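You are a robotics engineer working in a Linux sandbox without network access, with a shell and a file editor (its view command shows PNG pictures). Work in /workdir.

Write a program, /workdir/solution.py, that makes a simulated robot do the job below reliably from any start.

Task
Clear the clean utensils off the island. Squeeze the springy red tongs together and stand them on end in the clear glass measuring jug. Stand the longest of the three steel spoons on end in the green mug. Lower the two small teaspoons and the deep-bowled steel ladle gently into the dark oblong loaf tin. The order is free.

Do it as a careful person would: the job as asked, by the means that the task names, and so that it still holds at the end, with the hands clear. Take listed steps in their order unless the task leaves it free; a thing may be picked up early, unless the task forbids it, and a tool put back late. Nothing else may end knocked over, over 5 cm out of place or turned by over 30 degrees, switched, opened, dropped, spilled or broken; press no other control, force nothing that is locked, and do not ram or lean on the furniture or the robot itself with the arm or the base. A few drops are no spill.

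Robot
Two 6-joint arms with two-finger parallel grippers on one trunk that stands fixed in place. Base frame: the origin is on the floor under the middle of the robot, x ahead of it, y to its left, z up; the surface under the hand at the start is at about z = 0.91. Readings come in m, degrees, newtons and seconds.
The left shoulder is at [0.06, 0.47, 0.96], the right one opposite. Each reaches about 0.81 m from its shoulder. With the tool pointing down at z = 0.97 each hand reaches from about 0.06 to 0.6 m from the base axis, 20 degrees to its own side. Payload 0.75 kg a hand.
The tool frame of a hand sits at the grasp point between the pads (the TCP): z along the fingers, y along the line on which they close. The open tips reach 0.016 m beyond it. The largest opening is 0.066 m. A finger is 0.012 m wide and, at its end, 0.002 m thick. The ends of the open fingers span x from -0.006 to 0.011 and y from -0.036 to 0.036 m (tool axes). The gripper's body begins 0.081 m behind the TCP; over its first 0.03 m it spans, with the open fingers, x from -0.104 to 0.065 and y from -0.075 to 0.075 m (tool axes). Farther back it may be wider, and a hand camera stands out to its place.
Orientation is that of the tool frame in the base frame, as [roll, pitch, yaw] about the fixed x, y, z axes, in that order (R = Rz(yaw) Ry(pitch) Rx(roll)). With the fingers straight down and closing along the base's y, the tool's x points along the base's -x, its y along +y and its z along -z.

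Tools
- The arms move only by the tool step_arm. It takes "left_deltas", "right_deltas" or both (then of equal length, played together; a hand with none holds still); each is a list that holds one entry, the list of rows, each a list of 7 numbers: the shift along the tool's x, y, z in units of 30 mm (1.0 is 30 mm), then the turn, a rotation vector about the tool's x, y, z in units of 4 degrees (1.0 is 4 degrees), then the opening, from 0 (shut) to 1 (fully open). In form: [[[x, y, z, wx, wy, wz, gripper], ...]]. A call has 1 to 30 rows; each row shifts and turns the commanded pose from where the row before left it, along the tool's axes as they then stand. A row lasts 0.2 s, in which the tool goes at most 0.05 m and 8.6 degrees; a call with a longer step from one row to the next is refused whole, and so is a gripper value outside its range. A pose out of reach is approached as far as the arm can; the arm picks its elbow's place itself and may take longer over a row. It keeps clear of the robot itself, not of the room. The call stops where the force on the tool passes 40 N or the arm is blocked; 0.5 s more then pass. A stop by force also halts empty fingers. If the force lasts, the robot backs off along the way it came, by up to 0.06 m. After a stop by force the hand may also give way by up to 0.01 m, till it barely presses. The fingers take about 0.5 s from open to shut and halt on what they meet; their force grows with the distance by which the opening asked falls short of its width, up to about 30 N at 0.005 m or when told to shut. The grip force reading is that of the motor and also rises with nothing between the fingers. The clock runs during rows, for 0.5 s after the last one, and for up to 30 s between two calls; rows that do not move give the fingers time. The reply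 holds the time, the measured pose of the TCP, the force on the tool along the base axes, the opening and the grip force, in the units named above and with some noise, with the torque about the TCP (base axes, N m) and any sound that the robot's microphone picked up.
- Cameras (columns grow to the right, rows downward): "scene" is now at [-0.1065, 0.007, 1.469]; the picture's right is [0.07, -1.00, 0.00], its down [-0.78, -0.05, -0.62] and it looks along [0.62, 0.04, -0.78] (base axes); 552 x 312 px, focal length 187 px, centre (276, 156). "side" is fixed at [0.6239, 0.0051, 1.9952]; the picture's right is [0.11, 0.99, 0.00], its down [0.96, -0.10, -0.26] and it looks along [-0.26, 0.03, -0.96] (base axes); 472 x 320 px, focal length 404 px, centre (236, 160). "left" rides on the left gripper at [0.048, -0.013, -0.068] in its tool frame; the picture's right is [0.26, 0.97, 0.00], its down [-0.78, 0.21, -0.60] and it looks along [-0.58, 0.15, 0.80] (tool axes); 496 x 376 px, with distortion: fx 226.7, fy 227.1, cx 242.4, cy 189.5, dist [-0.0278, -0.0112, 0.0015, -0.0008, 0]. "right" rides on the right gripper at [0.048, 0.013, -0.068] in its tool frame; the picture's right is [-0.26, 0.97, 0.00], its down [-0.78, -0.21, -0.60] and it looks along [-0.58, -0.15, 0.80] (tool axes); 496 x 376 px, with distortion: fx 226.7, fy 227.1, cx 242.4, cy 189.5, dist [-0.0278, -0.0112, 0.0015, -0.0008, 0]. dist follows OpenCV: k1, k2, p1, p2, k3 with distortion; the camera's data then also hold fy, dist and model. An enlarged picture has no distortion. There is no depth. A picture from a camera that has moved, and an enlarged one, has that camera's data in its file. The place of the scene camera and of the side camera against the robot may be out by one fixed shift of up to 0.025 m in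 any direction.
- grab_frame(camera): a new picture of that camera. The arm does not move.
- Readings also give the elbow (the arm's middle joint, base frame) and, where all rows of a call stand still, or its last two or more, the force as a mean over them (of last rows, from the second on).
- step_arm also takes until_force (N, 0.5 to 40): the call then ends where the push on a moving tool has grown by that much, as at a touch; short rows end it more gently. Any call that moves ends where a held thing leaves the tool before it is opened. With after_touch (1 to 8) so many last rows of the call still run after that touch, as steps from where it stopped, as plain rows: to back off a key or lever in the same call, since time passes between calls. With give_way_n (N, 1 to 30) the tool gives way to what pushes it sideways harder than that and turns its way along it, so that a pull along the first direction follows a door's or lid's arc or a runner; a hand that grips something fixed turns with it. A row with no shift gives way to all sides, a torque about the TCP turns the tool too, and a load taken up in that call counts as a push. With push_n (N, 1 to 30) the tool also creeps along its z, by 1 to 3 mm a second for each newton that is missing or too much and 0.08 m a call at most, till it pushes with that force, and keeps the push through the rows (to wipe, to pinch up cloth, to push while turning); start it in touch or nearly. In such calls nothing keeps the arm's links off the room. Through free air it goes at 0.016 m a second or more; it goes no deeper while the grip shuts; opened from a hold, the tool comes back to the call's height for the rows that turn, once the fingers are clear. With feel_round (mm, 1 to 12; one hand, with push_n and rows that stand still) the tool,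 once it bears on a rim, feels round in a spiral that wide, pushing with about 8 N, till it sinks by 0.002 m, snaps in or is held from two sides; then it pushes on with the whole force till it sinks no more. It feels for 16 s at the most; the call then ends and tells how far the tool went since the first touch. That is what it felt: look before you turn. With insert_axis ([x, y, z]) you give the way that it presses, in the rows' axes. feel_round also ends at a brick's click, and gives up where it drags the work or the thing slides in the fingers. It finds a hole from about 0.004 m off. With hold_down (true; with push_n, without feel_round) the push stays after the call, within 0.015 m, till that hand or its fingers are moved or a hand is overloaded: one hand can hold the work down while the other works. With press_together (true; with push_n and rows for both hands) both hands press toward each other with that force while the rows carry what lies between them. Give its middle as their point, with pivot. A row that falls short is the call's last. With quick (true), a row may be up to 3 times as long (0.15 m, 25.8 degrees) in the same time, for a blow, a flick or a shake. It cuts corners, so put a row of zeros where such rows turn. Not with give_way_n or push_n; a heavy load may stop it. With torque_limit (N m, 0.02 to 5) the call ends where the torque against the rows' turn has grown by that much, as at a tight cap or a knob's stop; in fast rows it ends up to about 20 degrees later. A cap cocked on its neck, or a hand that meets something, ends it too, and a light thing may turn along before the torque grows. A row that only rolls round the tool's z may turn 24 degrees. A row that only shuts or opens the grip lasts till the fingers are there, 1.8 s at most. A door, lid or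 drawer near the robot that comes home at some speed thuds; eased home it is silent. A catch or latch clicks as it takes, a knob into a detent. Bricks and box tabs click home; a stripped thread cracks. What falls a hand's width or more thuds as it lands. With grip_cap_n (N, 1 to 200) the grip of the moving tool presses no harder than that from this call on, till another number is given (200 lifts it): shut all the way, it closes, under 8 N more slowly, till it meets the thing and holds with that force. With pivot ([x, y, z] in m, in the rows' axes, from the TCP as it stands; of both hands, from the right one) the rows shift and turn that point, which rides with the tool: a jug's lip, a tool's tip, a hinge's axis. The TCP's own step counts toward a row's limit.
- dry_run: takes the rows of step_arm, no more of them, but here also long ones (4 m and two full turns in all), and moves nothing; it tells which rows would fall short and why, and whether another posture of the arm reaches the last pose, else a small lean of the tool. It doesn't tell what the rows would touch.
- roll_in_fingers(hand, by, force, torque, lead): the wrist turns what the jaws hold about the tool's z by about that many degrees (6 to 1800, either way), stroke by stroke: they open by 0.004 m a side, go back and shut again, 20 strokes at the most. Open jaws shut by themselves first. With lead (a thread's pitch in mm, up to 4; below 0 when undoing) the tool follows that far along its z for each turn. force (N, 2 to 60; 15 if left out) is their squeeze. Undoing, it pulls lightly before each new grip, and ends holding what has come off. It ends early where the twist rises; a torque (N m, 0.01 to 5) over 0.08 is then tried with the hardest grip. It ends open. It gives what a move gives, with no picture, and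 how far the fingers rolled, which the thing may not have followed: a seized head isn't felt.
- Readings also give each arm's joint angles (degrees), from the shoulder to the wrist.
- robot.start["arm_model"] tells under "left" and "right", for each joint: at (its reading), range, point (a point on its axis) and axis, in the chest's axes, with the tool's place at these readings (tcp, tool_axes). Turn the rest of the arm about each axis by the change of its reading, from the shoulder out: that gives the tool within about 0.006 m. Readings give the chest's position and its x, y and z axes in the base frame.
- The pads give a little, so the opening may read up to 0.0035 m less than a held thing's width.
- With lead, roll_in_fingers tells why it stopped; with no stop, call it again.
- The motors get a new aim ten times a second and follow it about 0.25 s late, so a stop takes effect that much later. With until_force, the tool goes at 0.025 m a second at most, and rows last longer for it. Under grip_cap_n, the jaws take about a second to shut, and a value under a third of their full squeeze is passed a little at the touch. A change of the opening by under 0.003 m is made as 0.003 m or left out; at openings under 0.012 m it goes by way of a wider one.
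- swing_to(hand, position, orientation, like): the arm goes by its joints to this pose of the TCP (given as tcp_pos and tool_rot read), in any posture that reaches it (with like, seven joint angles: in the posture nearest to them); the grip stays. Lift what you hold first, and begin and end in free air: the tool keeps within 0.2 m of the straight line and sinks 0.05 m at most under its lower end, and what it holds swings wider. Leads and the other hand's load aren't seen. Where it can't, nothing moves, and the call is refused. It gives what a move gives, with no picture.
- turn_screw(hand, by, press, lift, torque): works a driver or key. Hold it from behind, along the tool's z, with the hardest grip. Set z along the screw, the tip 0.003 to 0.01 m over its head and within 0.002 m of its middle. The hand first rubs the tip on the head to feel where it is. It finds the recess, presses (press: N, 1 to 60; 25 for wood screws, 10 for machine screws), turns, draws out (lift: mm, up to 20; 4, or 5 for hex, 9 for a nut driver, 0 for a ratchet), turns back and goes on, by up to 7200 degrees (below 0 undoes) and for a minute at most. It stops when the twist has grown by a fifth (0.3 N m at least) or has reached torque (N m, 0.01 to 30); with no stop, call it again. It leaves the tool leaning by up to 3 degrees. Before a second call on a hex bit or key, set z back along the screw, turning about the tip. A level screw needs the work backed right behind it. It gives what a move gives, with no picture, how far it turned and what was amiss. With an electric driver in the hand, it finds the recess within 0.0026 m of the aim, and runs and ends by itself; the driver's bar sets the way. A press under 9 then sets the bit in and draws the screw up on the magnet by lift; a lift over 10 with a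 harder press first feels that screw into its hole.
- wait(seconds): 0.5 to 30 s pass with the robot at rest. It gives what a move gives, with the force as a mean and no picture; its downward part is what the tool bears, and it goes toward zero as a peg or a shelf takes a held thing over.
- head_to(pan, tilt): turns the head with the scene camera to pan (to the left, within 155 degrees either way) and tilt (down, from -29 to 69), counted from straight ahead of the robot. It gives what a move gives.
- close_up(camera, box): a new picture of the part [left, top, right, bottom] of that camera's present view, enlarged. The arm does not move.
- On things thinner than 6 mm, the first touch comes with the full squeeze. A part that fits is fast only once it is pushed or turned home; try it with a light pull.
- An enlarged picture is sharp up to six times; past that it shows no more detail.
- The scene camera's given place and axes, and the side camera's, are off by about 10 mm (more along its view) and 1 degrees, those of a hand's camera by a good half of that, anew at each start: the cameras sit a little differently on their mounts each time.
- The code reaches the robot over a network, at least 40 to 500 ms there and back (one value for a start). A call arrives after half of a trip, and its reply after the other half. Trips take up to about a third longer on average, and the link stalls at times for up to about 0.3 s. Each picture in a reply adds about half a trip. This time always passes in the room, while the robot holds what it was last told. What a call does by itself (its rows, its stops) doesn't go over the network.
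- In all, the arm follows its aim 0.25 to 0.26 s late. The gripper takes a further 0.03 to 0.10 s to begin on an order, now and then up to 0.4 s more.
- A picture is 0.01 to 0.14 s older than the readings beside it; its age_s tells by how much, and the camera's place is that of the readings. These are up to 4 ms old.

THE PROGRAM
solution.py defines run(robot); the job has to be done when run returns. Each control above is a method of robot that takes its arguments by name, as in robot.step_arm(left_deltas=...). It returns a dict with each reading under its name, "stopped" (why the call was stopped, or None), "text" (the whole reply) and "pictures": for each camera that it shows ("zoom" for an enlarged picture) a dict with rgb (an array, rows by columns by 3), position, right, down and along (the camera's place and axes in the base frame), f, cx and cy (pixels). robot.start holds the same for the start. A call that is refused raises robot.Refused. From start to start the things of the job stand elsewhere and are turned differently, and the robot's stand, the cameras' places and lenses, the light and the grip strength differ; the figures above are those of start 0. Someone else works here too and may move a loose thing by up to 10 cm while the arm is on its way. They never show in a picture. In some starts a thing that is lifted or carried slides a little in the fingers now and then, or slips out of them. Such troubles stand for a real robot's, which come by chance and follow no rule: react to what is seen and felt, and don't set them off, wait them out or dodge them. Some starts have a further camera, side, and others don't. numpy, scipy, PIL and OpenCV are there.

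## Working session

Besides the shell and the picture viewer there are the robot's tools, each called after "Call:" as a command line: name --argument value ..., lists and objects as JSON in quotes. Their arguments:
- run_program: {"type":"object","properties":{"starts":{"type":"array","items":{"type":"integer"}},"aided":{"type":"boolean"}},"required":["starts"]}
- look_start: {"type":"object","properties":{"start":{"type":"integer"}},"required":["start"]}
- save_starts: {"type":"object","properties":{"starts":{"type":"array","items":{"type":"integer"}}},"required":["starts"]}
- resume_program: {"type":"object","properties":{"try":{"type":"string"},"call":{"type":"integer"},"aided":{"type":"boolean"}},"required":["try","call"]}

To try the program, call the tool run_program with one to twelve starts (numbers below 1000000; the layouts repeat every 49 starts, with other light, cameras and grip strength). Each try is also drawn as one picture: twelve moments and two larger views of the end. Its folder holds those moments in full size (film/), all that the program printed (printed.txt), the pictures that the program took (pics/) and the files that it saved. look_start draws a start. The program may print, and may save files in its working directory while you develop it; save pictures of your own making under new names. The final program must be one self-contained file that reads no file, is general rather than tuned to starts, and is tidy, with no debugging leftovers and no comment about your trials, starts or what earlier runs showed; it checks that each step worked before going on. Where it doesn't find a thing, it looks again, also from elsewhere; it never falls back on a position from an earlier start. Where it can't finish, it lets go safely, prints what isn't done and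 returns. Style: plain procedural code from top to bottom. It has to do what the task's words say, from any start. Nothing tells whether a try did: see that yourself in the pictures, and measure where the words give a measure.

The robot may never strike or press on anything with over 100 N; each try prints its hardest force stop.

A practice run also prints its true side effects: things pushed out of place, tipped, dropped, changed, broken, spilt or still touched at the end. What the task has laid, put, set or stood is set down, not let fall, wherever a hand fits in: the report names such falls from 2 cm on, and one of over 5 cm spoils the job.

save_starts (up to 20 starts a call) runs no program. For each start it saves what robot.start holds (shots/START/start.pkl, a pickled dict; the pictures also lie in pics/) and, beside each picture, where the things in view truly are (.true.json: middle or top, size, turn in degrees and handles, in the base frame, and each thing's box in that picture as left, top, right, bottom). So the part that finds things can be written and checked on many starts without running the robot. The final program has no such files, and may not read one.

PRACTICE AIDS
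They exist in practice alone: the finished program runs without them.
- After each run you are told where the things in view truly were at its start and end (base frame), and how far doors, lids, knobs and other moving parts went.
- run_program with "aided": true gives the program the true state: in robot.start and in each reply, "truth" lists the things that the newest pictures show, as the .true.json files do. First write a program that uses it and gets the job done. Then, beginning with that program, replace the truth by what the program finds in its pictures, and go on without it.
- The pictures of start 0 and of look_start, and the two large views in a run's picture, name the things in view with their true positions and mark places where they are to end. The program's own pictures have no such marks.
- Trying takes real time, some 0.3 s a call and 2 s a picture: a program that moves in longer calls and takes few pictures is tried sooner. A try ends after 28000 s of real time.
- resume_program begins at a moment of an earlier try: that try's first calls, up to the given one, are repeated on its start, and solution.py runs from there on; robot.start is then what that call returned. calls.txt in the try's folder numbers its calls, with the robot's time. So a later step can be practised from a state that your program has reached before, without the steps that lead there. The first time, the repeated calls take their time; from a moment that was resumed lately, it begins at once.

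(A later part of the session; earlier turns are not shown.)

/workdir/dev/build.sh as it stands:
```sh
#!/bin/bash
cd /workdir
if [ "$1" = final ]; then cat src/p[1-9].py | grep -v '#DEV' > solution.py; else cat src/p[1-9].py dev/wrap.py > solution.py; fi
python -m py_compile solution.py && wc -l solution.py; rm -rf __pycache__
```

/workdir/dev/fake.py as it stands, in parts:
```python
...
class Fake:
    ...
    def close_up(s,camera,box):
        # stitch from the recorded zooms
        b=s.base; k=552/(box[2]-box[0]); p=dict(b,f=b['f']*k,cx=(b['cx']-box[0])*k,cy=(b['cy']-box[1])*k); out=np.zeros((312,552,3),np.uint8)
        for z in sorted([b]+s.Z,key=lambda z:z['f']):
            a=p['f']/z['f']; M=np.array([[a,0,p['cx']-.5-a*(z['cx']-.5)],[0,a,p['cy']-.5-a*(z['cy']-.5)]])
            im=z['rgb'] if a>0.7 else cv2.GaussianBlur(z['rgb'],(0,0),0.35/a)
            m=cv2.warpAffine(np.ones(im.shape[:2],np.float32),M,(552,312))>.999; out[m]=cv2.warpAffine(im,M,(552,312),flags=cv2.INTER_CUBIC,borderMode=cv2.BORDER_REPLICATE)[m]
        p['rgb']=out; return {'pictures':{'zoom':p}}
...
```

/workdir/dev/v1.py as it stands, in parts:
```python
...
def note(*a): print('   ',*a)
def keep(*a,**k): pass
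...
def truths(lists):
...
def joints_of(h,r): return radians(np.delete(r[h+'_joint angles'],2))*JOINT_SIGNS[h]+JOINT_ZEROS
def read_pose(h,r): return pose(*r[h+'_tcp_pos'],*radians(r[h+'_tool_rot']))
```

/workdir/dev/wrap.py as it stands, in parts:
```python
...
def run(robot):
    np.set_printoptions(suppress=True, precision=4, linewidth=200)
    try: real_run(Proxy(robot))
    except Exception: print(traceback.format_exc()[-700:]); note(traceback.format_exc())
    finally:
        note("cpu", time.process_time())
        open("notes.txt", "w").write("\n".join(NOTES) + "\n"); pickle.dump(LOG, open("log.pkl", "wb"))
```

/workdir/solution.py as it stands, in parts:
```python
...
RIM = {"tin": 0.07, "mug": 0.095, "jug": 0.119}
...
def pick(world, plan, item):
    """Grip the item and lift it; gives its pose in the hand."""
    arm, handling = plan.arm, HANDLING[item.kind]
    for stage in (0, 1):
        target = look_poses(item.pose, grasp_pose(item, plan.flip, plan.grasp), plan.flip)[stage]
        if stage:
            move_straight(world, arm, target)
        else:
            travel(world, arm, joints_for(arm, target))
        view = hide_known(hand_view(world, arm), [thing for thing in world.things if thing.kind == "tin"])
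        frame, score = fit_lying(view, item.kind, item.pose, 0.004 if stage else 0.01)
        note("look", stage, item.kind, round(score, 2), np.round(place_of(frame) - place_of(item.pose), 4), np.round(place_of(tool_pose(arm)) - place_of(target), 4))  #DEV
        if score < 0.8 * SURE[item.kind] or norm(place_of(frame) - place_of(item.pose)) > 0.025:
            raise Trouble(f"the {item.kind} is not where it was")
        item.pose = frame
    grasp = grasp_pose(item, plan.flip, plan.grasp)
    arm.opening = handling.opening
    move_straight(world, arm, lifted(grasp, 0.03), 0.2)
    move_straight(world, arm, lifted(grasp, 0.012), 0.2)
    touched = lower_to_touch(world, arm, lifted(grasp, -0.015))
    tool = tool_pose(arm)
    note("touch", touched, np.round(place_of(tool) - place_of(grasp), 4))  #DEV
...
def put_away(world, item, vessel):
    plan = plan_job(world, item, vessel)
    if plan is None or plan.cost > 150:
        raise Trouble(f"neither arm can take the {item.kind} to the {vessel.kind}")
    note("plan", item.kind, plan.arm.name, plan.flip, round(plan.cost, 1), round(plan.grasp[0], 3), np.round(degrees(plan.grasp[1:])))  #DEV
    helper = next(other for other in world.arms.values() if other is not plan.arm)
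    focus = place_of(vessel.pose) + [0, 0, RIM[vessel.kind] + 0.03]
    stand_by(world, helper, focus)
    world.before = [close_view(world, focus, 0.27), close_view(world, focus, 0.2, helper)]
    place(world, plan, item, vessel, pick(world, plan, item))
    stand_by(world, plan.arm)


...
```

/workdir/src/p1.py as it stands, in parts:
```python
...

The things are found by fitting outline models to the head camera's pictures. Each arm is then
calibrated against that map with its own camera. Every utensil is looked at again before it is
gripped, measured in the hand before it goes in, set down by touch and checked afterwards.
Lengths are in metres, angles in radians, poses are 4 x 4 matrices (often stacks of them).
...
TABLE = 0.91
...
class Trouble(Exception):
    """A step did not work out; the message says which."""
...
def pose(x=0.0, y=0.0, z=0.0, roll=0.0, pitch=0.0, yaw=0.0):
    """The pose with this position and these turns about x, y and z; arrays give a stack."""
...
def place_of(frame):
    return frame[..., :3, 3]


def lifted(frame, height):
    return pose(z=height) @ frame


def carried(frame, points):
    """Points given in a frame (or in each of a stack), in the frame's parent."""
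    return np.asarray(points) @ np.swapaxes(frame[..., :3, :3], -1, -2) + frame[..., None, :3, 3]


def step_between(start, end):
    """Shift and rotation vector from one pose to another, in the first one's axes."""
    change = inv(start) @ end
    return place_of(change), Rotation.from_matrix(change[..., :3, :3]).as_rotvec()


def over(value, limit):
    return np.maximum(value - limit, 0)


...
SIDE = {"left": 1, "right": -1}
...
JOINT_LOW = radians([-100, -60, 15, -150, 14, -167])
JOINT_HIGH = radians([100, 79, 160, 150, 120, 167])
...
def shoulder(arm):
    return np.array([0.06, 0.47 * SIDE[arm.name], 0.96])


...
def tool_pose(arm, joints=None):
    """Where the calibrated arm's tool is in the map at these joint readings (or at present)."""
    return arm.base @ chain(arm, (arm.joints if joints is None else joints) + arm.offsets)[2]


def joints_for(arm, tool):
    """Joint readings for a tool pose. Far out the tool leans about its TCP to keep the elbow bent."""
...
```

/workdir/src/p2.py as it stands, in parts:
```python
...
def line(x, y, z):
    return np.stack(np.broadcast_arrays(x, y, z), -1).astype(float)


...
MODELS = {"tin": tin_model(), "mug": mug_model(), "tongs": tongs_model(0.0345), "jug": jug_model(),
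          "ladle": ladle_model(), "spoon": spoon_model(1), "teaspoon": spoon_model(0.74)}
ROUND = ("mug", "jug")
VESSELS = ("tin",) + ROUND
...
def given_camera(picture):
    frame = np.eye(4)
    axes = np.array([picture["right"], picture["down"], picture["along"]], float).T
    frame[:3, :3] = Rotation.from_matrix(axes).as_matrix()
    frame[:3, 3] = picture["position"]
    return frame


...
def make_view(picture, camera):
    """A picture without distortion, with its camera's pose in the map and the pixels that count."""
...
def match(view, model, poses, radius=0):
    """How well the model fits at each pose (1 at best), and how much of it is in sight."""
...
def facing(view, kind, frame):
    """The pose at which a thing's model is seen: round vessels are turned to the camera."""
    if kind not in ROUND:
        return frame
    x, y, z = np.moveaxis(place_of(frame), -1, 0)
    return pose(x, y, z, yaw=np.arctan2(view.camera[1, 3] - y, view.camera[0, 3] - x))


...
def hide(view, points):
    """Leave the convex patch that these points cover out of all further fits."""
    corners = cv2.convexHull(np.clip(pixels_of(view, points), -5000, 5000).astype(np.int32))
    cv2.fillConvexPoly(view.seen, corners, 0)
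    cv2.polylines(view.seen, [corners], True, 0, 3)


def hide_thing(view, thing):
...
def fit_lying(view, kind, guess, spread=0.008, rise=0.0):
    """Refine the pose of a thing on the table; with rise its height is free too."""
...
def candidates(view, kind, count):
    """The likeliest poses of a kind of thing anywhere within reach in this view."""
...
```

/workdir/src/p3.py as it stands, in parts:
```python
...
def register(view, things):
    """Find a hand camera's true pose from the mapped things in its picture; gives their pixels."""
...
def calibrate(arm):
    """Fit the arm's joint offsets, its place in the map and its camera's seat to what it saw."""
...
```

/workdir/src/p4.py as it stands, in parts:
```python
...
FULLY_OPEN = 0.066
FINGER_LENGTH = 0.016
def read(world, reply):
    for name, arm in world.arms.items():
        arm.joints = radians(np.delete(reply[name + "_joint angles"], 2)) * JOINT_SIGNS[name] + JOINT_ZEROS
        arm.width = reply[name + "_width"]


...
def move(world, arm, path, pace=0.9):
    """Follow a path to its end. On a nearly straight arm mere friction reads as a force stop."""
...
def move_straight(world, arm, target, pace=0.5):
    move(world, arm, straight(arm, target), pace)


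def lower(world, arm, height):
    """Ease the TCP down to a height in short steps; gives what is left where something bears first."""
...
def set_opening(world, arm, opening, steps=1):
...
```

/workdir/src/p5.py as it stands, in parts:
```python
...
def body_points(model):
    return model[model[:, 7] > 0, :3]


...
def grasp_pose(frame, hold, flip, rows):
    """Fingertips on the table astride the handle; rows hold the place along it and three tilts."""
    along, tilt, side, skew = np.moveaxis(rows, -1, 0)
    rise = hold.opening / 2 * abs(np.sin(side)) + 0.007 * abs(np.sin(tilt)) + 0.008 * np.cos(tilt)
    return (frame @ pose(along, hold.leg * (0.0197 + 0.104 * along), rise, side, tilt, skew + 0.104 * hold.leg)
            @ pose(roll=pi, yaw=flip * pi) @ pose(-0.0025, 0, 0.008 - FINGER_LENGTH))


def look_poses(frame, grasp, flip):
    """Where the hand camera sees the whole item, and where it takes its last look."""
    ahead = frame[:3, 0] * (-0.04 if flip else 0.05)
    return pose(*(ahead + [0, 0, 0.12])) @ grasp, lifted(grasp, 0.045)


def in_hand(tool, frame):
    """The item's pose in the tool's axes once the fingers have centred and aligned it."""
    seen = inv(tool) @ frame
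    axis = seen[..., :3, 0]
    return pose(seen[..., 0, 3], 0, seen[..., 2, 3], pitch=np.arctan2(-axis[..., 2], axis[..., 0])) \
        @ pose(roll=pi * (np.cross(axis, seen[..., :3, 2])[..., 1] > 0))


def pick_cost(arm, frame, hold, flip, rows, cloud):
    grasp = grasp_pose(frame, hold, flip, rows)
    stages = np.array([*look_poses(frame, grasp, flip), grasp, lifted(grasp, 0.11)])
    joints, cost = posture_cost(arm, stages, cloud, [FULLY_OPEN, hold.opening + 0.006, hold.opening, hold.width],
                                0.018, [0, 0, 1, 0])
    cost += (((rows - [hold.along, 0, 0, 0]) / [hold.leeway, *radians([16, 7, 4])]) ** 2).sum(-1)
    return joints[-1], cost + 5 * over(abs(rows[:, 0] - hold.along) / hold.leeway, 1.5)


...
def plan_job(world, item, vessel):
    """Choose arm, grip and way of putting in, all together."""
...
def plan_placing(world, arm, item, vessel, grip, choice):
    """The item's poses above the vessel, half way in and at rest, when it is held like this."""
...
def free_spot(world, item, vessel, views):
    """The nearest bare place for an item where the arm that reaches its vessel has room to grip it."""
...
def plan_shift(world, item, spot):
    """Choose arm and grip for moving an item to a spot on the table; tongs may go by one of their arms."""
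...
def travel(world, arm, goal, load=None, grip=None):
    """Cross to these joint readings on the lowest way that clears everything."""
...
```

```bash
cd /workdir && cat > src/p6.py <<'E'
# ---------------------------------------------------------------- looking

COUNTS = {"tin": 1, "mug": 1, "tongs": 1, "jug": 1, "ladle": 1, "spoon": 1, "teaspoon": 2}
SURE = {"tin": 0.42, "mug": 0.45, "tongs": 0.36, "jug": 0.26, "ladle": 0.31, "spoon": 0.28, "teaspoon": 0.27}
# Postures of the right arm from which its camera surveys the table; the first angle counts from
# the direction of the things. The left arm mirrors them.
SURVEY_POSTURES = radians([[0, 6, 64, 0, 106, -20], [33, 13, 64, -41, 86, -80], [-32, 24, 52, 50, 81, 115],
                           [-8, -10, 99, 38, 29, 119], [0, 15, 67, 0, 38, 160]])


def hide_fingers(view, arm):
    for side in (-1, 1):
        corners = [[0.0025 + edge * (0.012 + 0.25 * back), side * (arm.width / 2 + out), 0.021 - back]
                   for back in (0, 0.08) for edge in (-1, 1) for out in (-0.004, 0.008 + 0.3 * back)]
        hide(view, carried(tool_pose(arm), corners))


def hand_camera(arm):
    return tool_pose(arm) @ arm.mount @ arm.seat


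def hand_view(world, arm):
    view = make_view(world.robot.grab_frame(camera=arm.name)["pictures"][arm.name], hand_camera(arm))
    hide_fingers(view, arm)
    return view


def close_view(world, point, half_width, arm=None):
    """An enlarged picture round a point, from the head or from this arm's camera."""
    name, camera = (arm.name, hand_camera(arm)) if arm else ("scene", world.head)
    lens = world.robot.start["pictures"][name]
    size = np.array(lens["rgb"].shape[1::-1])
    local = carried(inv(camera), [point])[0]
    half = np.clip(half_width * lens["f"] / max(local[2], 0.05) / size[0], 1 / 12, 0.49) * size
    middle = np.clip([lens["cx"], lens["cy"]] + lens["f"] * local[:2] / max(local[2], 0.05), half, size - half)
    box = [int(round(value)) for value in np.r_[middle - half, middle + half]]
    view = make_view(world.robot.close_up(camera=name, box=box)["pictures"]["zoom"], camera)
    if arm:
        hide_fingers(view, arm)
    return view


def hide_known(view, things):
    for thing in things:
        hide_thing(view, thing)
    return view


def fresh(view):
    return SimpleNamespace(**{**vars(view), "seen": view.seen.copy()})


def of_kind(world, *kinds):
    return [thing for thing in world.things if thing.kind in kinds]


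def forget(world, thing):
    world.things = [other for other in world.things if other is not thing]


def collides(world, kind, frame):
    """Whether a thing lying here would reach into the mug or the jug."""
    body = carried(frame, body_points(MODELS[kind]))[:, :2]
    return any(norm(body - vessel.pose[:2, 3], axis=1).min() < 0.028 for vessel in of_kind(world, *ROUND))


def find(world, kind, views, arm=None):
    """Search these views for one more thing of a kind; likely places get a closer look."""
    found = [guess for view in views for guess in candidates(hide_known(fresh(view), world.things), kind, 4)]
    found.sort(key=lambda guess: -guess[1])
    checked = []
    for frame, score in found:
        if score < 0.6 * SURE[kind] or len(checked) == 3 or (checked and checked[0][1] > score + 0.06):
            break
        if collides(world, kind, frame) or any(
                norm(place_of(frame) - place_of(other)) < 0.01 and frame[:3, 0] @ other[:3, 0] > 0.9
                for other, _ in checked):
            continue
        view = close_view(world, place_of(frame) + [0, 0, RIM.get(kind, 0.02) / 2], 0.23, arm)
        checked.append(fit_lying(hide_known(view, world.things), kind, frame, 0.004))
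        checked.sort(key=lambda guess: -guess[1])
    note("find", kind, arm and arm.name, [round(s, 2) for _, s in found][:4], [round(s, 2) for _, s in checked], checked and np.round(place_of(checked[0][0]), 3))  #DEV
    if checked and checked[0][1] > SURE[kind]:
        world.things.append(SimpleNamespace(kind=kind, pose=checked[0][0], placed=False))


def missing(world):
    return [kind for kind, count in COUNTS.items() for _ in range(count - len(of_kind(world, kind)))]


def overviews(world):
    return [close_view(world, [0.5, y, TABLE], 0.47) for y in (-0.2, 0.2)]


def level_head(world):
    """Take the head camera's true height from the size at which it sees the tin."""
    views = overviews(world)
    for _ in range(2):
        found = [guess for view in views for guess in candidates(view, "tin", 2)]
        if not found:
            return views
        guess = max(found, key=lambda guess: guess[1])[0]
        view = close_view(world, place_of(guess) + [0, 0, 0.05], 0.23)
        frame, score = max((fit_lying(view, "tin", guess, 0.006, 0.025) for _ in range(3)), key=lambda fit: fit[1])
        world.head = lifted(world.head, TABLE - frame[2, 3])
        for view in views:
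            view.camera = world.head
        note("level", round(score, 2), round(frame[2, 3] - TABLE, 4))  #DEV
        if score > SURE["tin"]:
            break
    return views


def survey(world, views):
    """Bring the map up to date: confirm what was on the table and search for what is missing."""
    world.views = views
    filled = [VESSEL_FOR[thing.kind] for thing in world.things if thing.placed and VESSEL_FOR[thing.kind] in ROUND]
    for thing in [thing for thing in world.things if not thing.placed and thing.kind not in filled]:
        covers = [other for other in world.things if other.kind in ("tin", "mug") or other.placed]
        view = max(views, key=lambda view: match(view, MODELS[thing.kind], facing(view, thing.kind, thing.pose))[1])
        frame, score = fit_lying(hide_known(fresh(view), covers if thing.kind not in VESSELS else []), thing.kind,
                                 thing.pose, 0.003)
        if score < 0.85 * SURE[thing.kind] or norm(place_of(frame) - place_of(thing.pose)) > 0.008:
            note("lost", thing.kind, round(score, 2), np.round(place_of(frame) - place_of(thing.pose), 4))  #DEV
            forget(world, thing)
    for kind in missing(world):
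        find(world, kind, views)


def survey_postures(world, arm):
    middle = np.mean([place_of(thing.pose) for thing in world.things] + [[0.45, 0.2 * SIDE[arm.name], 0]], 0)
    bearing = np.arctan2(*(middle - shoulder(arm))[1::-1])
    return SURVEY_POSTURES * [-SIDE[arm.name], 1, 1, -SIDE[arm.name], 1, -SIDE[arm.name]] + [bearing, 0, 0, 0, 0, 0]


def take_sighting(world, arm):
    view = hand_view(world, arm)
    points, quality = register(view, [thing for thing in world.things if not thing.placed])
    note("sighting", arm.name, round(quality, 2), len(points), np.round(place_of(view.camera) - place_of(hand_camera(arm)), 4))  #DEV
    if quality > 0.27 and len(points) >= 10:
        local = carried(inv(view.camera), points)
        arm.sightings.append((arm.joints, points, local[:, :2] / local[:, 2:]))
        calibrate(arm)


def calibrate_arm(world, arm):
    for posture in survey_postures(world, arm):
        move(world, arm, [posture], 0.95)
        take_sighting(world, arm)
    stand_by(world, arm)
    take_sighting(world, arm)
    if len(arm.sightings) < 3:
        raise Trouble(f"the {arm.name} hand's camera doesn't see what the head camera sees")


def hover_over(world, arm, point):
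    """Hold the hand camera high over a point, or as near to that as the arm comes."""
    way = np.asarray(point)[:2] - shoulder(arm)[:2]
    bearing, distance = np.arctan2(way[1], way[0]), np.clip(norm(way) - 0.08, 0.25, 0.48)
    tool = pose(*shoulder(arm)[:2], yaw=bearing) @ pose(distance, 0, TABLE + 0.22, roll=pi, yaw=pi)
    arm.opening = FULLY_OPEN
    travel(world, arm, np.clip(joints_for(arm, tool @ pose(pitch=radians(15))), JOINT_LOW, JOINT_HIGH))


def look_around(world):
    """Search with the hand cameras for what the head camera can't find."""
    for arm in world.arms.values():
        for x, y in ((0.5, 0.3), (0.45, 0.05), (0.3, 0.15)):
            if missing(world):
                hover_over(world, arm, [x, y * SIDE[arm.name]])
                view = hand_view(world, arm)
                for kind in missing(world):
                    find(world, kind, [view], arm)
        stand_by(world, arm)


def stand_by(world, arm, watched=(0.5, 0.0, TABLE)):
    """Wait at the side, out of the head camera's view, with the hand camera on a point."""
    spot = np.array([0.3, 0.44 * SIDE[arm.name], 1.23])
    x, y, z = watched - spot
    tool = pose(*spot, pitch=pi / 2 + np.arctan2(-z, np.hypot(x, y)) + radians(30), yaw=np.arctan2(y, x))
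    tool = tool @ pose(roll=radians(10) * SIDE[arm.name])
    goal = np.clip(joints_for(arm, tool), JOINT_LOW, JOINT_HIGH)
    arm.opening = FULLY_OPEN
    if abs(goal - arm.joints).max() > radians(7):
        travel(world, arm, goal)


E
cat > src/p7.py <<'E'
# ---------------------------------------------------------------- picking and placing

def look_again(world, arm, item, spread):
    view = hide_known(hand_view(world, arm), of_kind(world, "tin", "mug"))
    frame, score = fit_lying(view, item.kind, item.pose, spread)
    note("look", spread, item.kind, round(score, 2), np.round(place_of(frame) - place_of(item.pose), 4))  #DEV
    keep("look", views=[view], kind=item.kind, pose=frame, guess=item.pose, score=score, spread=spread)  #DEV
    if score < 0.85 * SURE[item.kind] or norm(place_of(frame) - place_of(item.pose)) > 2.5 * spread:
        forget(world, item)
        raise Trouble(f"the {item.kind} is not where it was")
    item.pose = frame


def check_grip(arm, item, hold):
    if not 0.002 < arm.width < hold.width:
        raise Trouble(f"the fingers aren't holding the {item.kind}")


def pick(world, plan, item):
    """Grip the item and lift it; gives its pose in the hand."""
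    arm, hold = plan.arm, plan.hold

    def grasp():
        return grasp_pose(item.pose, hold, plan.flip, plan.grasp)

    travel(world, arm, joints_for(arm, look_poses(item.pose, grasp(), plan.flip)[0]))
    look_again(world, arm, item, 0.01)
    arm.opening = hold.opening + 0.006
    move_straight(world, arm, look_poses(item.pose, grasp(), plan.flip)[1])
    look_again(world, arm, item, 0.004)
    arm.opening = hold.opening
    for height in (0.03, 0.013):
        move_straight(world, arm, lifted(grasp(), height), 0.2)
        note("down", np.round(place_of(tool_pose(arm)) - place_of(lifted(grasp(), height)), 4))  #DEV
        if norm(place_of(tool_pose(arm)) - place_of(lifted(grasp(), height))) > 0.013:
            raise Trouble(f"something is in the fingers' way to the {item.kind}")
    tips = carried(tool_pose(arm), line([-0.0045, 0.0095] * 2, np.repeat([-0.5, 0.5], 2) * arm.opening, FINGER_LENGTH))
    floor = item.pose[2, 3] + (0.005 if item.kind == "tongs" else 0)
    left = lower(world, arm, tool_pose(arm)[2, 3] - tips[:, 2].min() + floor)
    tool = tool_pose(arm)
    note("touch", round(left, 4), np.round(place_of(tool) - place_of(grasp()), 4))  #DEV
    if left > 0.007:
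        raise Trouble(f"the fingers didn't get down beside the {item.kind}")
    set_opening(world, arm, 0)
    note("shut", arm.width, np.round(place_of(tool_pose(arm)) - place_of(tool), 4))  #DEV
    check_grip(arm, item, hold)
    arm.load, arm.grip = item, inv(tool) @ item.pose if hold.leg else in_hand(tool, item.pose)
    keep("grip", arm=arm.name, kind=item.kind, grip=arm.grip, tool=tool)  #DEV


def rise(world, arm, height):
    move_straight(world, arm, lifted(tool_pose(arm), height), 0.4)


def let_go(world, arm, opening):
    arm.load.pose, arm.load = tool_pose(arm) @ arm.grip, None
    set_opening(world, arm, opening, 4)


def lay_down(world, arm, spot, opening):
    """Put what the hand holds on this spot of the table."""
    item, rest = arm.load, spot @ inv(arm.grip)
    if norm((place_of(rest) - place_of(tool_pose(arm)))[:2]) > 0.02:
        travel(world, arm, joints_for(arm, lifted(rest, 0.05)), item, arm.grip)
    move_straight(world, arm, lifted(rest, 0.014), 0.25)
    lower(world, arm, rest[2, 3] + 0.001)
    let_go(world, arm, opening)
    item.pose = spot
    rise(world, arm, 0.11)


def shift(world, item, vessel):
    """Move an item that is hemmed in or too far away to where it can be gripped well."""
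    spot = free_spot(world, item, vessel, world.views)
    plan = plan_shift(world, item, spot)
    note("shift", item.kind, np.round(place_of(item.pose), 3), np.round(place_of(spot), 3), round(plan.cost, 1), plan.cost < 1e9 and (plan.arm.name, plan.flip, plan.hold.leg, np.round(plan.grasp, 3)))  #DEV
    if plan.cost > 80:
        raise Trouble(f"neither hand can get at the {item.kind}")
    pick(world, plan, item)
    rise(world, plan.arm, 0.03)
    lay_down(world, plan.arm, spot, plan.hold.release)


def place(world, plan, item, vessel):
    arm, hold, grip = plan.arm, plan.hold, plan.arm.grip
    helper = next(other for other in world.arms.values() if other is not arm)
    stages, cost = plan_placing(world, arm, item, vessel, grip, plan.choice)
    note("placing", round(cost, 1), np.round(degrees(joints_for(arm, stages[::2] @ inv(grip)))).tolist())  #DEV
    travel(world, arm, joints_for(arm, stages[0] @ inv(grip)), item, grip)
    check_grip(arm, item, hold)
    focus = place_of(vessel.pose) + [0, 0, RIM[vessel.kind] + 0.03]
    views = [close_view(world, focus, 0.27), close_view(world, focus, 0.2, helper), hand_view(world, arm)]
    keep("above", views=views, kind=item.kind, vessel=vessel, tool=tool_pose(arm), grip=grip, width=arm.width, before=world.before)  #DEV
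    note("above", arm.width, np.round(place_of(tool_pose(arm) @ grip) - place_of(stages[0]), 4))  #DEV
    rest = stages[2] @ inv(grip)
    move_straight(world, arm, stages[1] @ inv(grip), 0.25)
    move_straight(world, arm, lifted(rest, 0.016), 0.2)
    left = lower(world, arm, rest[2, 3] + 0.003)
    note("set down", round(left, 4), np.round(place_of(tool_pose(arm)) - place_of(rest), 4), arm.width)  #DEV
    check_grip(arm, item, hold)
    let_go(world, arm, hold.release)
    item.placed = True
    if vessel.kind == "tin":
        rise(world, arm, 0.11)
    else:
        move_straight(world, arm, tool_pose(arm) @ pose(z=-0.07), 0.3)
    set_opening(world, arm, FULLY_OPEN)  #DEV
    own = hand_view(world, arm)  #DEV
    stand_by(world, arm)
    views = [close_view(world, focus, 0.27), close_view(world, focus, 0.2, helper), own]
    keep("after", views=views, kind=item.kind, vessel=vessel, pose=item.pose, before=world.before)  #DEV


def put_away(world, item, vessel):
    plan = plan_job(world, item, vessel)
    note("plan", item.kind, round(plan.cost, 1), round(plan.picking, 1), plan.cost < 1e9 and (plan.arm.name, plan.flip, round(plan.grasp[0], 3), np.round(degrees(plan.grasp[1:]))))  #DEV
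    if plan.picking > (14, 25, 60)[min(world.shifts.count(item.kind), 2)]:
        world.shifts.append(item.kind)
        return shift(world, item, vessel)
    if plan.cost > 150:
        raise Trouble(f"neither arm can take the {item.kind} to the {vessel.kind}")
    helper = next(other for other in world.arms.values() if other is not plan.arm)
    focus = place_of(vessel.pose) + [0, 0, RIM[vessel.kind] + 0.03]
    stand_by(world, helper, focus)
    world.before = [close_view(world, focus, 0.27), close_view(world, focus, 0.2, helper)]
    pick(world, plan, item)
    rise(world, plan.arm, 0.11)
    check_grip(plan.arm, item, plan.hold)
    keep("lifted", views=[hand_view(world, plan.arm)], kind=item.kind, tool=tool_pose(plan.arm), grip=plan.arm.grip, width=plan.arm.width)  #DEV
    place(world, plan, item, vessel)


def clear_hands(world):
    """Put back what a hand still holds and take both arms out of the way."""
    for arm in world.arms.values():
        if arm.load and arm.width > 0.002:
            rise(world, arm, over(TABLE + 0.12, tool_pose(arm)[2, 3]))
            lay_down(world, arm, arm.load.pose, HOLDS[arm.load.kind].opening)
        elif arm.load:
            forget(world, arm.load)
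            arm.load = None
        if arm.opening < 0.01:
            set_opening(world, arm, arm.width + 0.014)
        if tool_pose(arm)[2, 3] < TABLE + 0.1:
            rise(world, arm, TABLE + 0.13 - tool_pose(arm)[2, 3])
        stand_by(world, arm)


def set_up(robot):
    world = SimpleNamespace(robot=robot, things=[], arms={}, shifts=[], failures=[])
    for name in SIDE:
        tool = pose(*robot.start[name + "_tcp_pos"], *radians(robot.start[name + "_tool_rot"]))
        world.arms[name] = SimpleNamespace(
            name=name, base=np.eye(4), offsets=np.zeros(6), seat=np.eye(4), sightings=[], load=None, grip=None,
            mount=inv(tool) @ given_camera(robot.start["pictures"][name]), opening=FULLY_OPEN, directions=np.zeros(6))
    read(world, robot.start)
    for arm in world.arms.values():
        arm.aim = arm.joints
        stand_by(world, arm)
    robot.head_to(pan=0, tilt=45)
    world.head = given_camera(robot.grab_frame(camera="scene")["pictures"]["scene"])
    return world


def next_item(world):
    """The utensil to do next: those for the tin first, and one that gave trouble after the others."""
    waiting = [thing for kind, vessel in VESSEL_FOR.items() for thing in of_kind(world, kind)
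               if not thing.placed and of_kind(world, vessel) and world.failures.count(kind) < 4 * COUNTS[kind]]
    return min(waiting, key=lambda thing: world.failures.count(thing.kind) // (2 * COUNTS[thing.kind]), default=None)


def run(robot):
    world = set_up(robot)
    survey(world, level_head(world))
    keep("map", things=world.things, head=world.head)  #DEV
    for arm in world.arms.values():
        calibrate_arm(world, arm)
        note("arm", np.round(degrees(arm.offsets), 1), np.round(place_of(arm.seat), 4))  #DEV
        keep("arm", arm=arm)  #DEV
    searches = 0
    for _ in range(30):
        item = next_item(world)
        if item is None and (not missing(world) or searches == 2):
            break
        try:
            if item:
                put_away(world, item, of_kind(world, VESSEL_FOR[item.kind])[0])
            else:
                searches += 1
                look_around(world)
                continue
        except Trouble as trouble:
            note("TROUBLE", trouble)  #DEV
            world.failures.append(item and item.kind)
        clear_hands(world)
        survey(world, overviews(world))
    for kind, vessel in VESSEL_FOR.items():
        if sum(thing.placed for thing in of_kind(world, kind)) < COUNTS[kind]:
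            print(f"Not done: a {kind} is not in the {vessel}.")
E
cat > dev/pl.py <<'E'
exec(open('dev/v1.py').read())
import json
def layout(s):
    T=[]
    for f in glob.glob(f'shots/{s}/pics/*.true.json'):
        j=json.load(open(f)); T.append(j if isinstance(j,list) else j.get('things',j))
    T=truths(T)
    for t in T: t.placed=False
    return T
def arms(): return {h:SimpleNamespace(name=h,base=np.eye(4),offsets=np.zeros(6),joints=radians([-60*SIDE[h],-20,90,0,80,0])) for h in SIDE}
if __name__=='__main__':
  for s in eval(sys.argv[1]):
    w=SimpleNamespace(things=layout(s),arms=arms()); t0=time.time(); o=''
    for k in("teaspoon","teaspoon","ladle","spoon","tongs"):
        it=[t for t in w.things if t.kind==k and not t.placed]
        if not it or not of_kind(w,VESSEL_FOR[k]): o+=' | none'; continue
        it=it[0]; v=of_kind(w,VESSEL_FOR[k])[0]; p=plan_job(w,it,v)
        if p.picking>14:
            sp=free_spot(w,it,v,[SimpleNamespace(camera=pose(),focal=1,centre=np.zeros(2),seen=np.zeros((9,9),np.float32),cues=np.zeros((12,9,9),np.float32),widened={})]); q=plan_shift(w,it,sp)
            o+=' | SHIFT(%.0f) %s %.0f° %s%d %.1f'%(p.picking,np.round(place_of(sp-it.pose)[:2]*100),degrees(step_between(it.pose,sp)[1][2]),q.arm.name[0],q.hold.leg,q.cost); it.pose=sp; p=plan_job(w,it,v)
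        g=in_hand(grasp_pose(it.pose,p.hold,p.flip,p.grasp),it.pose); st,c=plan_placing(w,p.arm,it,v,g,p.choice); it.pose=st[2]; it.placed=True
        o+=' | %s %.0f/%.0f %.0f,%.0f'%(p.arm.name[0],p.picking,c,*degrees(p.grasp[1:3]))
    print('%2d %.0fs'%(s,time.time()-t0)+o,flush=True)
E
export OMP_NUM_THREADS=1 OPENBLAS_NUM_THREADS=1; (python dev/pl.py 'range(0,49,2)' > /tmp/a.txt 2>&1 & python dev/pl.py 'range(1,49,2)' > /tmp/b.txt 2>&1; wait); sort -n /tmp/a.txt /tmp/b.txt
```

```text
 0 14s | l 9/8 25,-2 | r 1/1 -12,1 | r 0/0 0,0 | l 1/5 8,2 | r 0/0 -10,0
 1 11s | l 0/2 -8,0 | l 1/2 13,-0 | r 0/0 0,0 | l 0/1 2,-1 | r 1/1 -10,4
 2 16s | l 3/3 -14,-9 | l 2/3 -18,3 | r 0/0 0,0 | l 0/2 6,4 | r 1/1 -11,3
 3 14s | l 2/2 -19,-2 | l 3/3 -18,2 | r 0/0 0,0 | l 4/3 11,-4 | none
 4 15s | l 0/2 -10,-0 | l 1/2 -10,-0 | r 0/0 0,0 | l 0/2 6,3 | r 1/1 1,-5
 5 14s | l 1/1 -6,7 | l 0/2 -3,-1 | r 0/0 0,0 | l 0/1 -5,-0 | r 0/3 2,-3
 6 15s | l 3/5 -23,-2 | r 3/2 19,4 | r 0/0 0,0 | l 2/1 -7,8 | r 0/1 -2,-1
 7 11s | l 6/7 -19,14 | l 3/5 -23,-2 | r 2/0 -9,-8 | l 1/2 3,5 | r 2/8 1,-8
 8 12s | l 0/2 7,1 | l 0/2 5,-0 | r 0/0 0,0 | l 1/1 -7,6 | r 3/4 4,11
 9 17s | l 0/2 1,-1 | l 0/2 0,0 | r 0/0 5,1 | l 0/1 -3,-0 | r 1/5 -0,-1
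10 20s | l 1/3 -14,-1 | r 3/2 2,-12 | r 0/0 0,0 | l 0/1 1,1 | SHIFT(20) [ 6. -1.] -0° r1 0.3 | r 0/1 -1,-1
11 11s | l 1/2 -18,-1 | l 1/3 -17,-0 | r 0/0 0,0 | l 0/1 -5,-1 | r 2/2 5,3
12 11s | l 1/2 -15,-1 | l 1/3 -16,-1 | r 0/0 0,0 | l 0/2 5,1 | r 8/7 9,17
13 12s | l 2/4 -15,-4 | l 5/4 21,8 | r 2/1 -14,-7 | l 0/1 -2,1 | r 2/8 2,-5
14 14s | l 2/3 -16,-5 | l 2/3 -18,-1 | r 0/0 0,0 | l 1/3 7,-3 | r 1/0 -12,3
15 11s | l 2/3 -18,1 | l 2/4 -19,-1 | r 3/0 -12,-12 | l 2/11 12,9 | r 1/9 1,-3
16 17s | l 0/2 -3,0 | l 0/2 1,-1 | r 3/1 16,4 | l 0/1 -4,0 | SHIFT(29) [2. 8.] 11° r-1 6.6 | l 5/10 -10,11
17 10s | l 0/2 -8,1 | l 1/2 -13,-2 | r 0/0 -5,-2 | l 0/2 4,-3 | r 0/4 3,-4
18 20s | l 0/2 -7,-2 | l 0/2 6,0 | r 0/0 0,0 | l 0/1 -4,0 | r 2/2 4,9
19 18s | l 0/1 -7,2 | l 0/2 5,-1 | r 0/0 0,0 | l 0/1 -4,-2 | r 0/6 1,-3
20 25s | r 3/2 -22,-7 | l 2/3 -18,1 | r 0/0 1,0 | l 0/2 7,0 | SHIFT(38) [ 7. -5.] -0° r1 1.9 | r 0/1 -2,0
21 20s | l 5/7 -23,5 | r 0/1 -4,2 | r 0/0 0,0 | l 0/10 6,-4 | r 1/1 -11,4
22 19s | l 3/2 -20,5 | l 1/2 -13,1 | r 0/0 0,0 | l 0/1 -5,0 | r 1/2 -7,-7
23 13s | l 0/2 -4,0 | l 0/2 10,-1 | r 0/1 5,3 | l 0/2 6,-1 | r 1/6 3,5
24 16s | l 0/2 -4,-1 | l 0/2 8,-1 | r 0/0 6,1 | l 0/1 -5,1 | SHIFT(14) [ 6. -2.] -0° r1 0.1 | r 0/6 0,-3
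25 9s | l 0/2 4,1 | l 0/2 -5,1 | r 0/0 -5,-2 | l 1/2 6,-3 | r 6/8 5,-4
26 14s | l 0/2 -2,-0 | l 0/2 -3,-0 | r 0/0 0,0 | l 0/1 -4,-0 | r 0/2 4,-3
27 19s | l 0/2 -0,-0 | l 0/2 0,1 | r 1/1 11,2 | l 0/1 3,-1 | SHIFT(44) [ 2. 10.] 0° l1 9.0 | l 4/2 8,-12
28 15s | l 1/2 10,-0 | l 1/2 12,1 | r 0/0 0,0 | l 0/2 5,1 | r 0/1 -1,0
29 16s | l 2/3 -16,3 | l 2/2 -19,-2 | r 0/0 0,0 | l 0/1 -4,-1 | r 11/1 -3,-18
30 13s | l 2/3 -19,1 | l 4/3 -19,-6 | r 0/1 0,0 | l 0/1 -1,-2 | r 1/2 4,-4
31 9s | l 0/2 -5,-1 | l 0/2 -7,-1 | r 0/0 0,0 | l 1/1 -4,4 | r 0/2 4,4
32 12s | l 1/2 11,-0 | l 0/2 -10,-2 | r 0/0 0,0 | l 0/1 -5,-0 | r 2/1 -2,7
33 15s | l 9/10 -30,8 | r 8/3 26,8 | r 0/0 0,0 | l 0/1 -5,0 | SHIFT(18) [5. 2.] 0° r1 1.3 | r 0/4 4,-3
34 18s | l 1/2 10,-6 | l 0/2 -9,1 | r 0/0 0,0 | l 0/1 -4,-0 | r 2/1 -3,7
35 13s | l 1/2 -12,4 | l 1/2 11,0 | r 0/0 0,0 | l 3/1 -4,-10 | r 2/1 -2,7
36 14s | l 1/2 11,-1 | l 1/2 12,0 | r 0/0 0,0 | l 0/1 -6,-1 | r 1/1 -9,5
37 17s | l 0/2 -1,-1 | l 0/2 4,-0 | r 0/0 0,0 | l 0/1 -2,-1 | r 3/2 6,9
38 11s | l 2/3 15,2 | l 1/3 -16,-1 | r 0/0 1,0 | l 2/3 10,-7 | r 0/1 2,1
39 14s | l 0/2 -7,-1 | l 0/2 -6,0 | r 0/0 -6,-2 | l 0/1 -4,0 | r 2/5 4,10
40 9s | l 1/1 -8,6 | l 0/2 2,0 | r 1/1 -9,-6 | l 0/1 -5,1 | none
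41 17s | l 0/2 -0,-0 | l 0/2 -1,-1 | r 1/1 -13,-3 | l 0/1 -6,1 | SHIFT(69) [ 3. 13.] 0° r1 2.8 | l 3/3 8,-12
42 12s | l 4/5 22,-0 | l 2/3 -20,0 | r 0/1 1,-1 | l 1/11 12,-5 | r 0/1 -1,1
43 16s | l 0/2 8,2 | l 0/2 -8,-1 | r 0/0 0,0 | l 0/1 -5,-1 | SHIFT(68) [ 6. -6.] -11° r1 1.9 | r 1/6 2,6
44 15s | l 0/2 10,1 | l 1/3 12,-0 | r 0/1 0,0 | l 1/1 2,-1 | r 3/2 5,7
45 12s | l 0/1 1,0 | l 0/1 1,-1 | r 2/1 -18,-3 | l 0/1 -4,1 | l 1/1 2,-2
46 11s | l 2/3 -17,-2 | l 2/2 -18,-1 | r 0/0 -6,-3 | l 2/1 -5,-9 | r 6/9 10,14
47 12s | l 1/3 11,-1 | l 1/2 -14,1 | r 0/1 -5,-1 | l 0/1 -5,-1 | r 1/6 2,-4
48 13s | l 1/2 12,-1 | l 1/2 -11,-1 | r 0/0 1,3 | l 0/1 2,-1 | r 2/1 -4,6
```

```bash
cd /workdir && python - <<'E'
def sub(f,a,b):
    s=open(f).read(); assert s.count(a)==1,(f,a[:60],s.count(a)); open(f,'w').write(s.replace(a,b))
sub('src/p5.py','[hold.leeway, *radians([16, 7, 4])]','[hold.leeway, radians(16), 0.0045 / hold.opening, radians(4)]')
sub('src/p7.py','(14, 25, 60)','(11, 25, 60)')
sub('dev/wrap.py','except Exception: print(traceback.format_exc()[-700:])','except Exception: print(traceback.format_exc()[-200:])')
E
dev/build.sh; cat > dev/sm.sh <<'E'
#!/bin/bash
# summary of notes
for d in "$@"; do echo "== $d"; grep -E 'TROUBLE|STOP|lost|shift|Error|find.*(left|right)' $d/notes.txt | cut -c1-170; done
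E
chmod +x dev/sm.sh
```

```text
1219 solution.py
```

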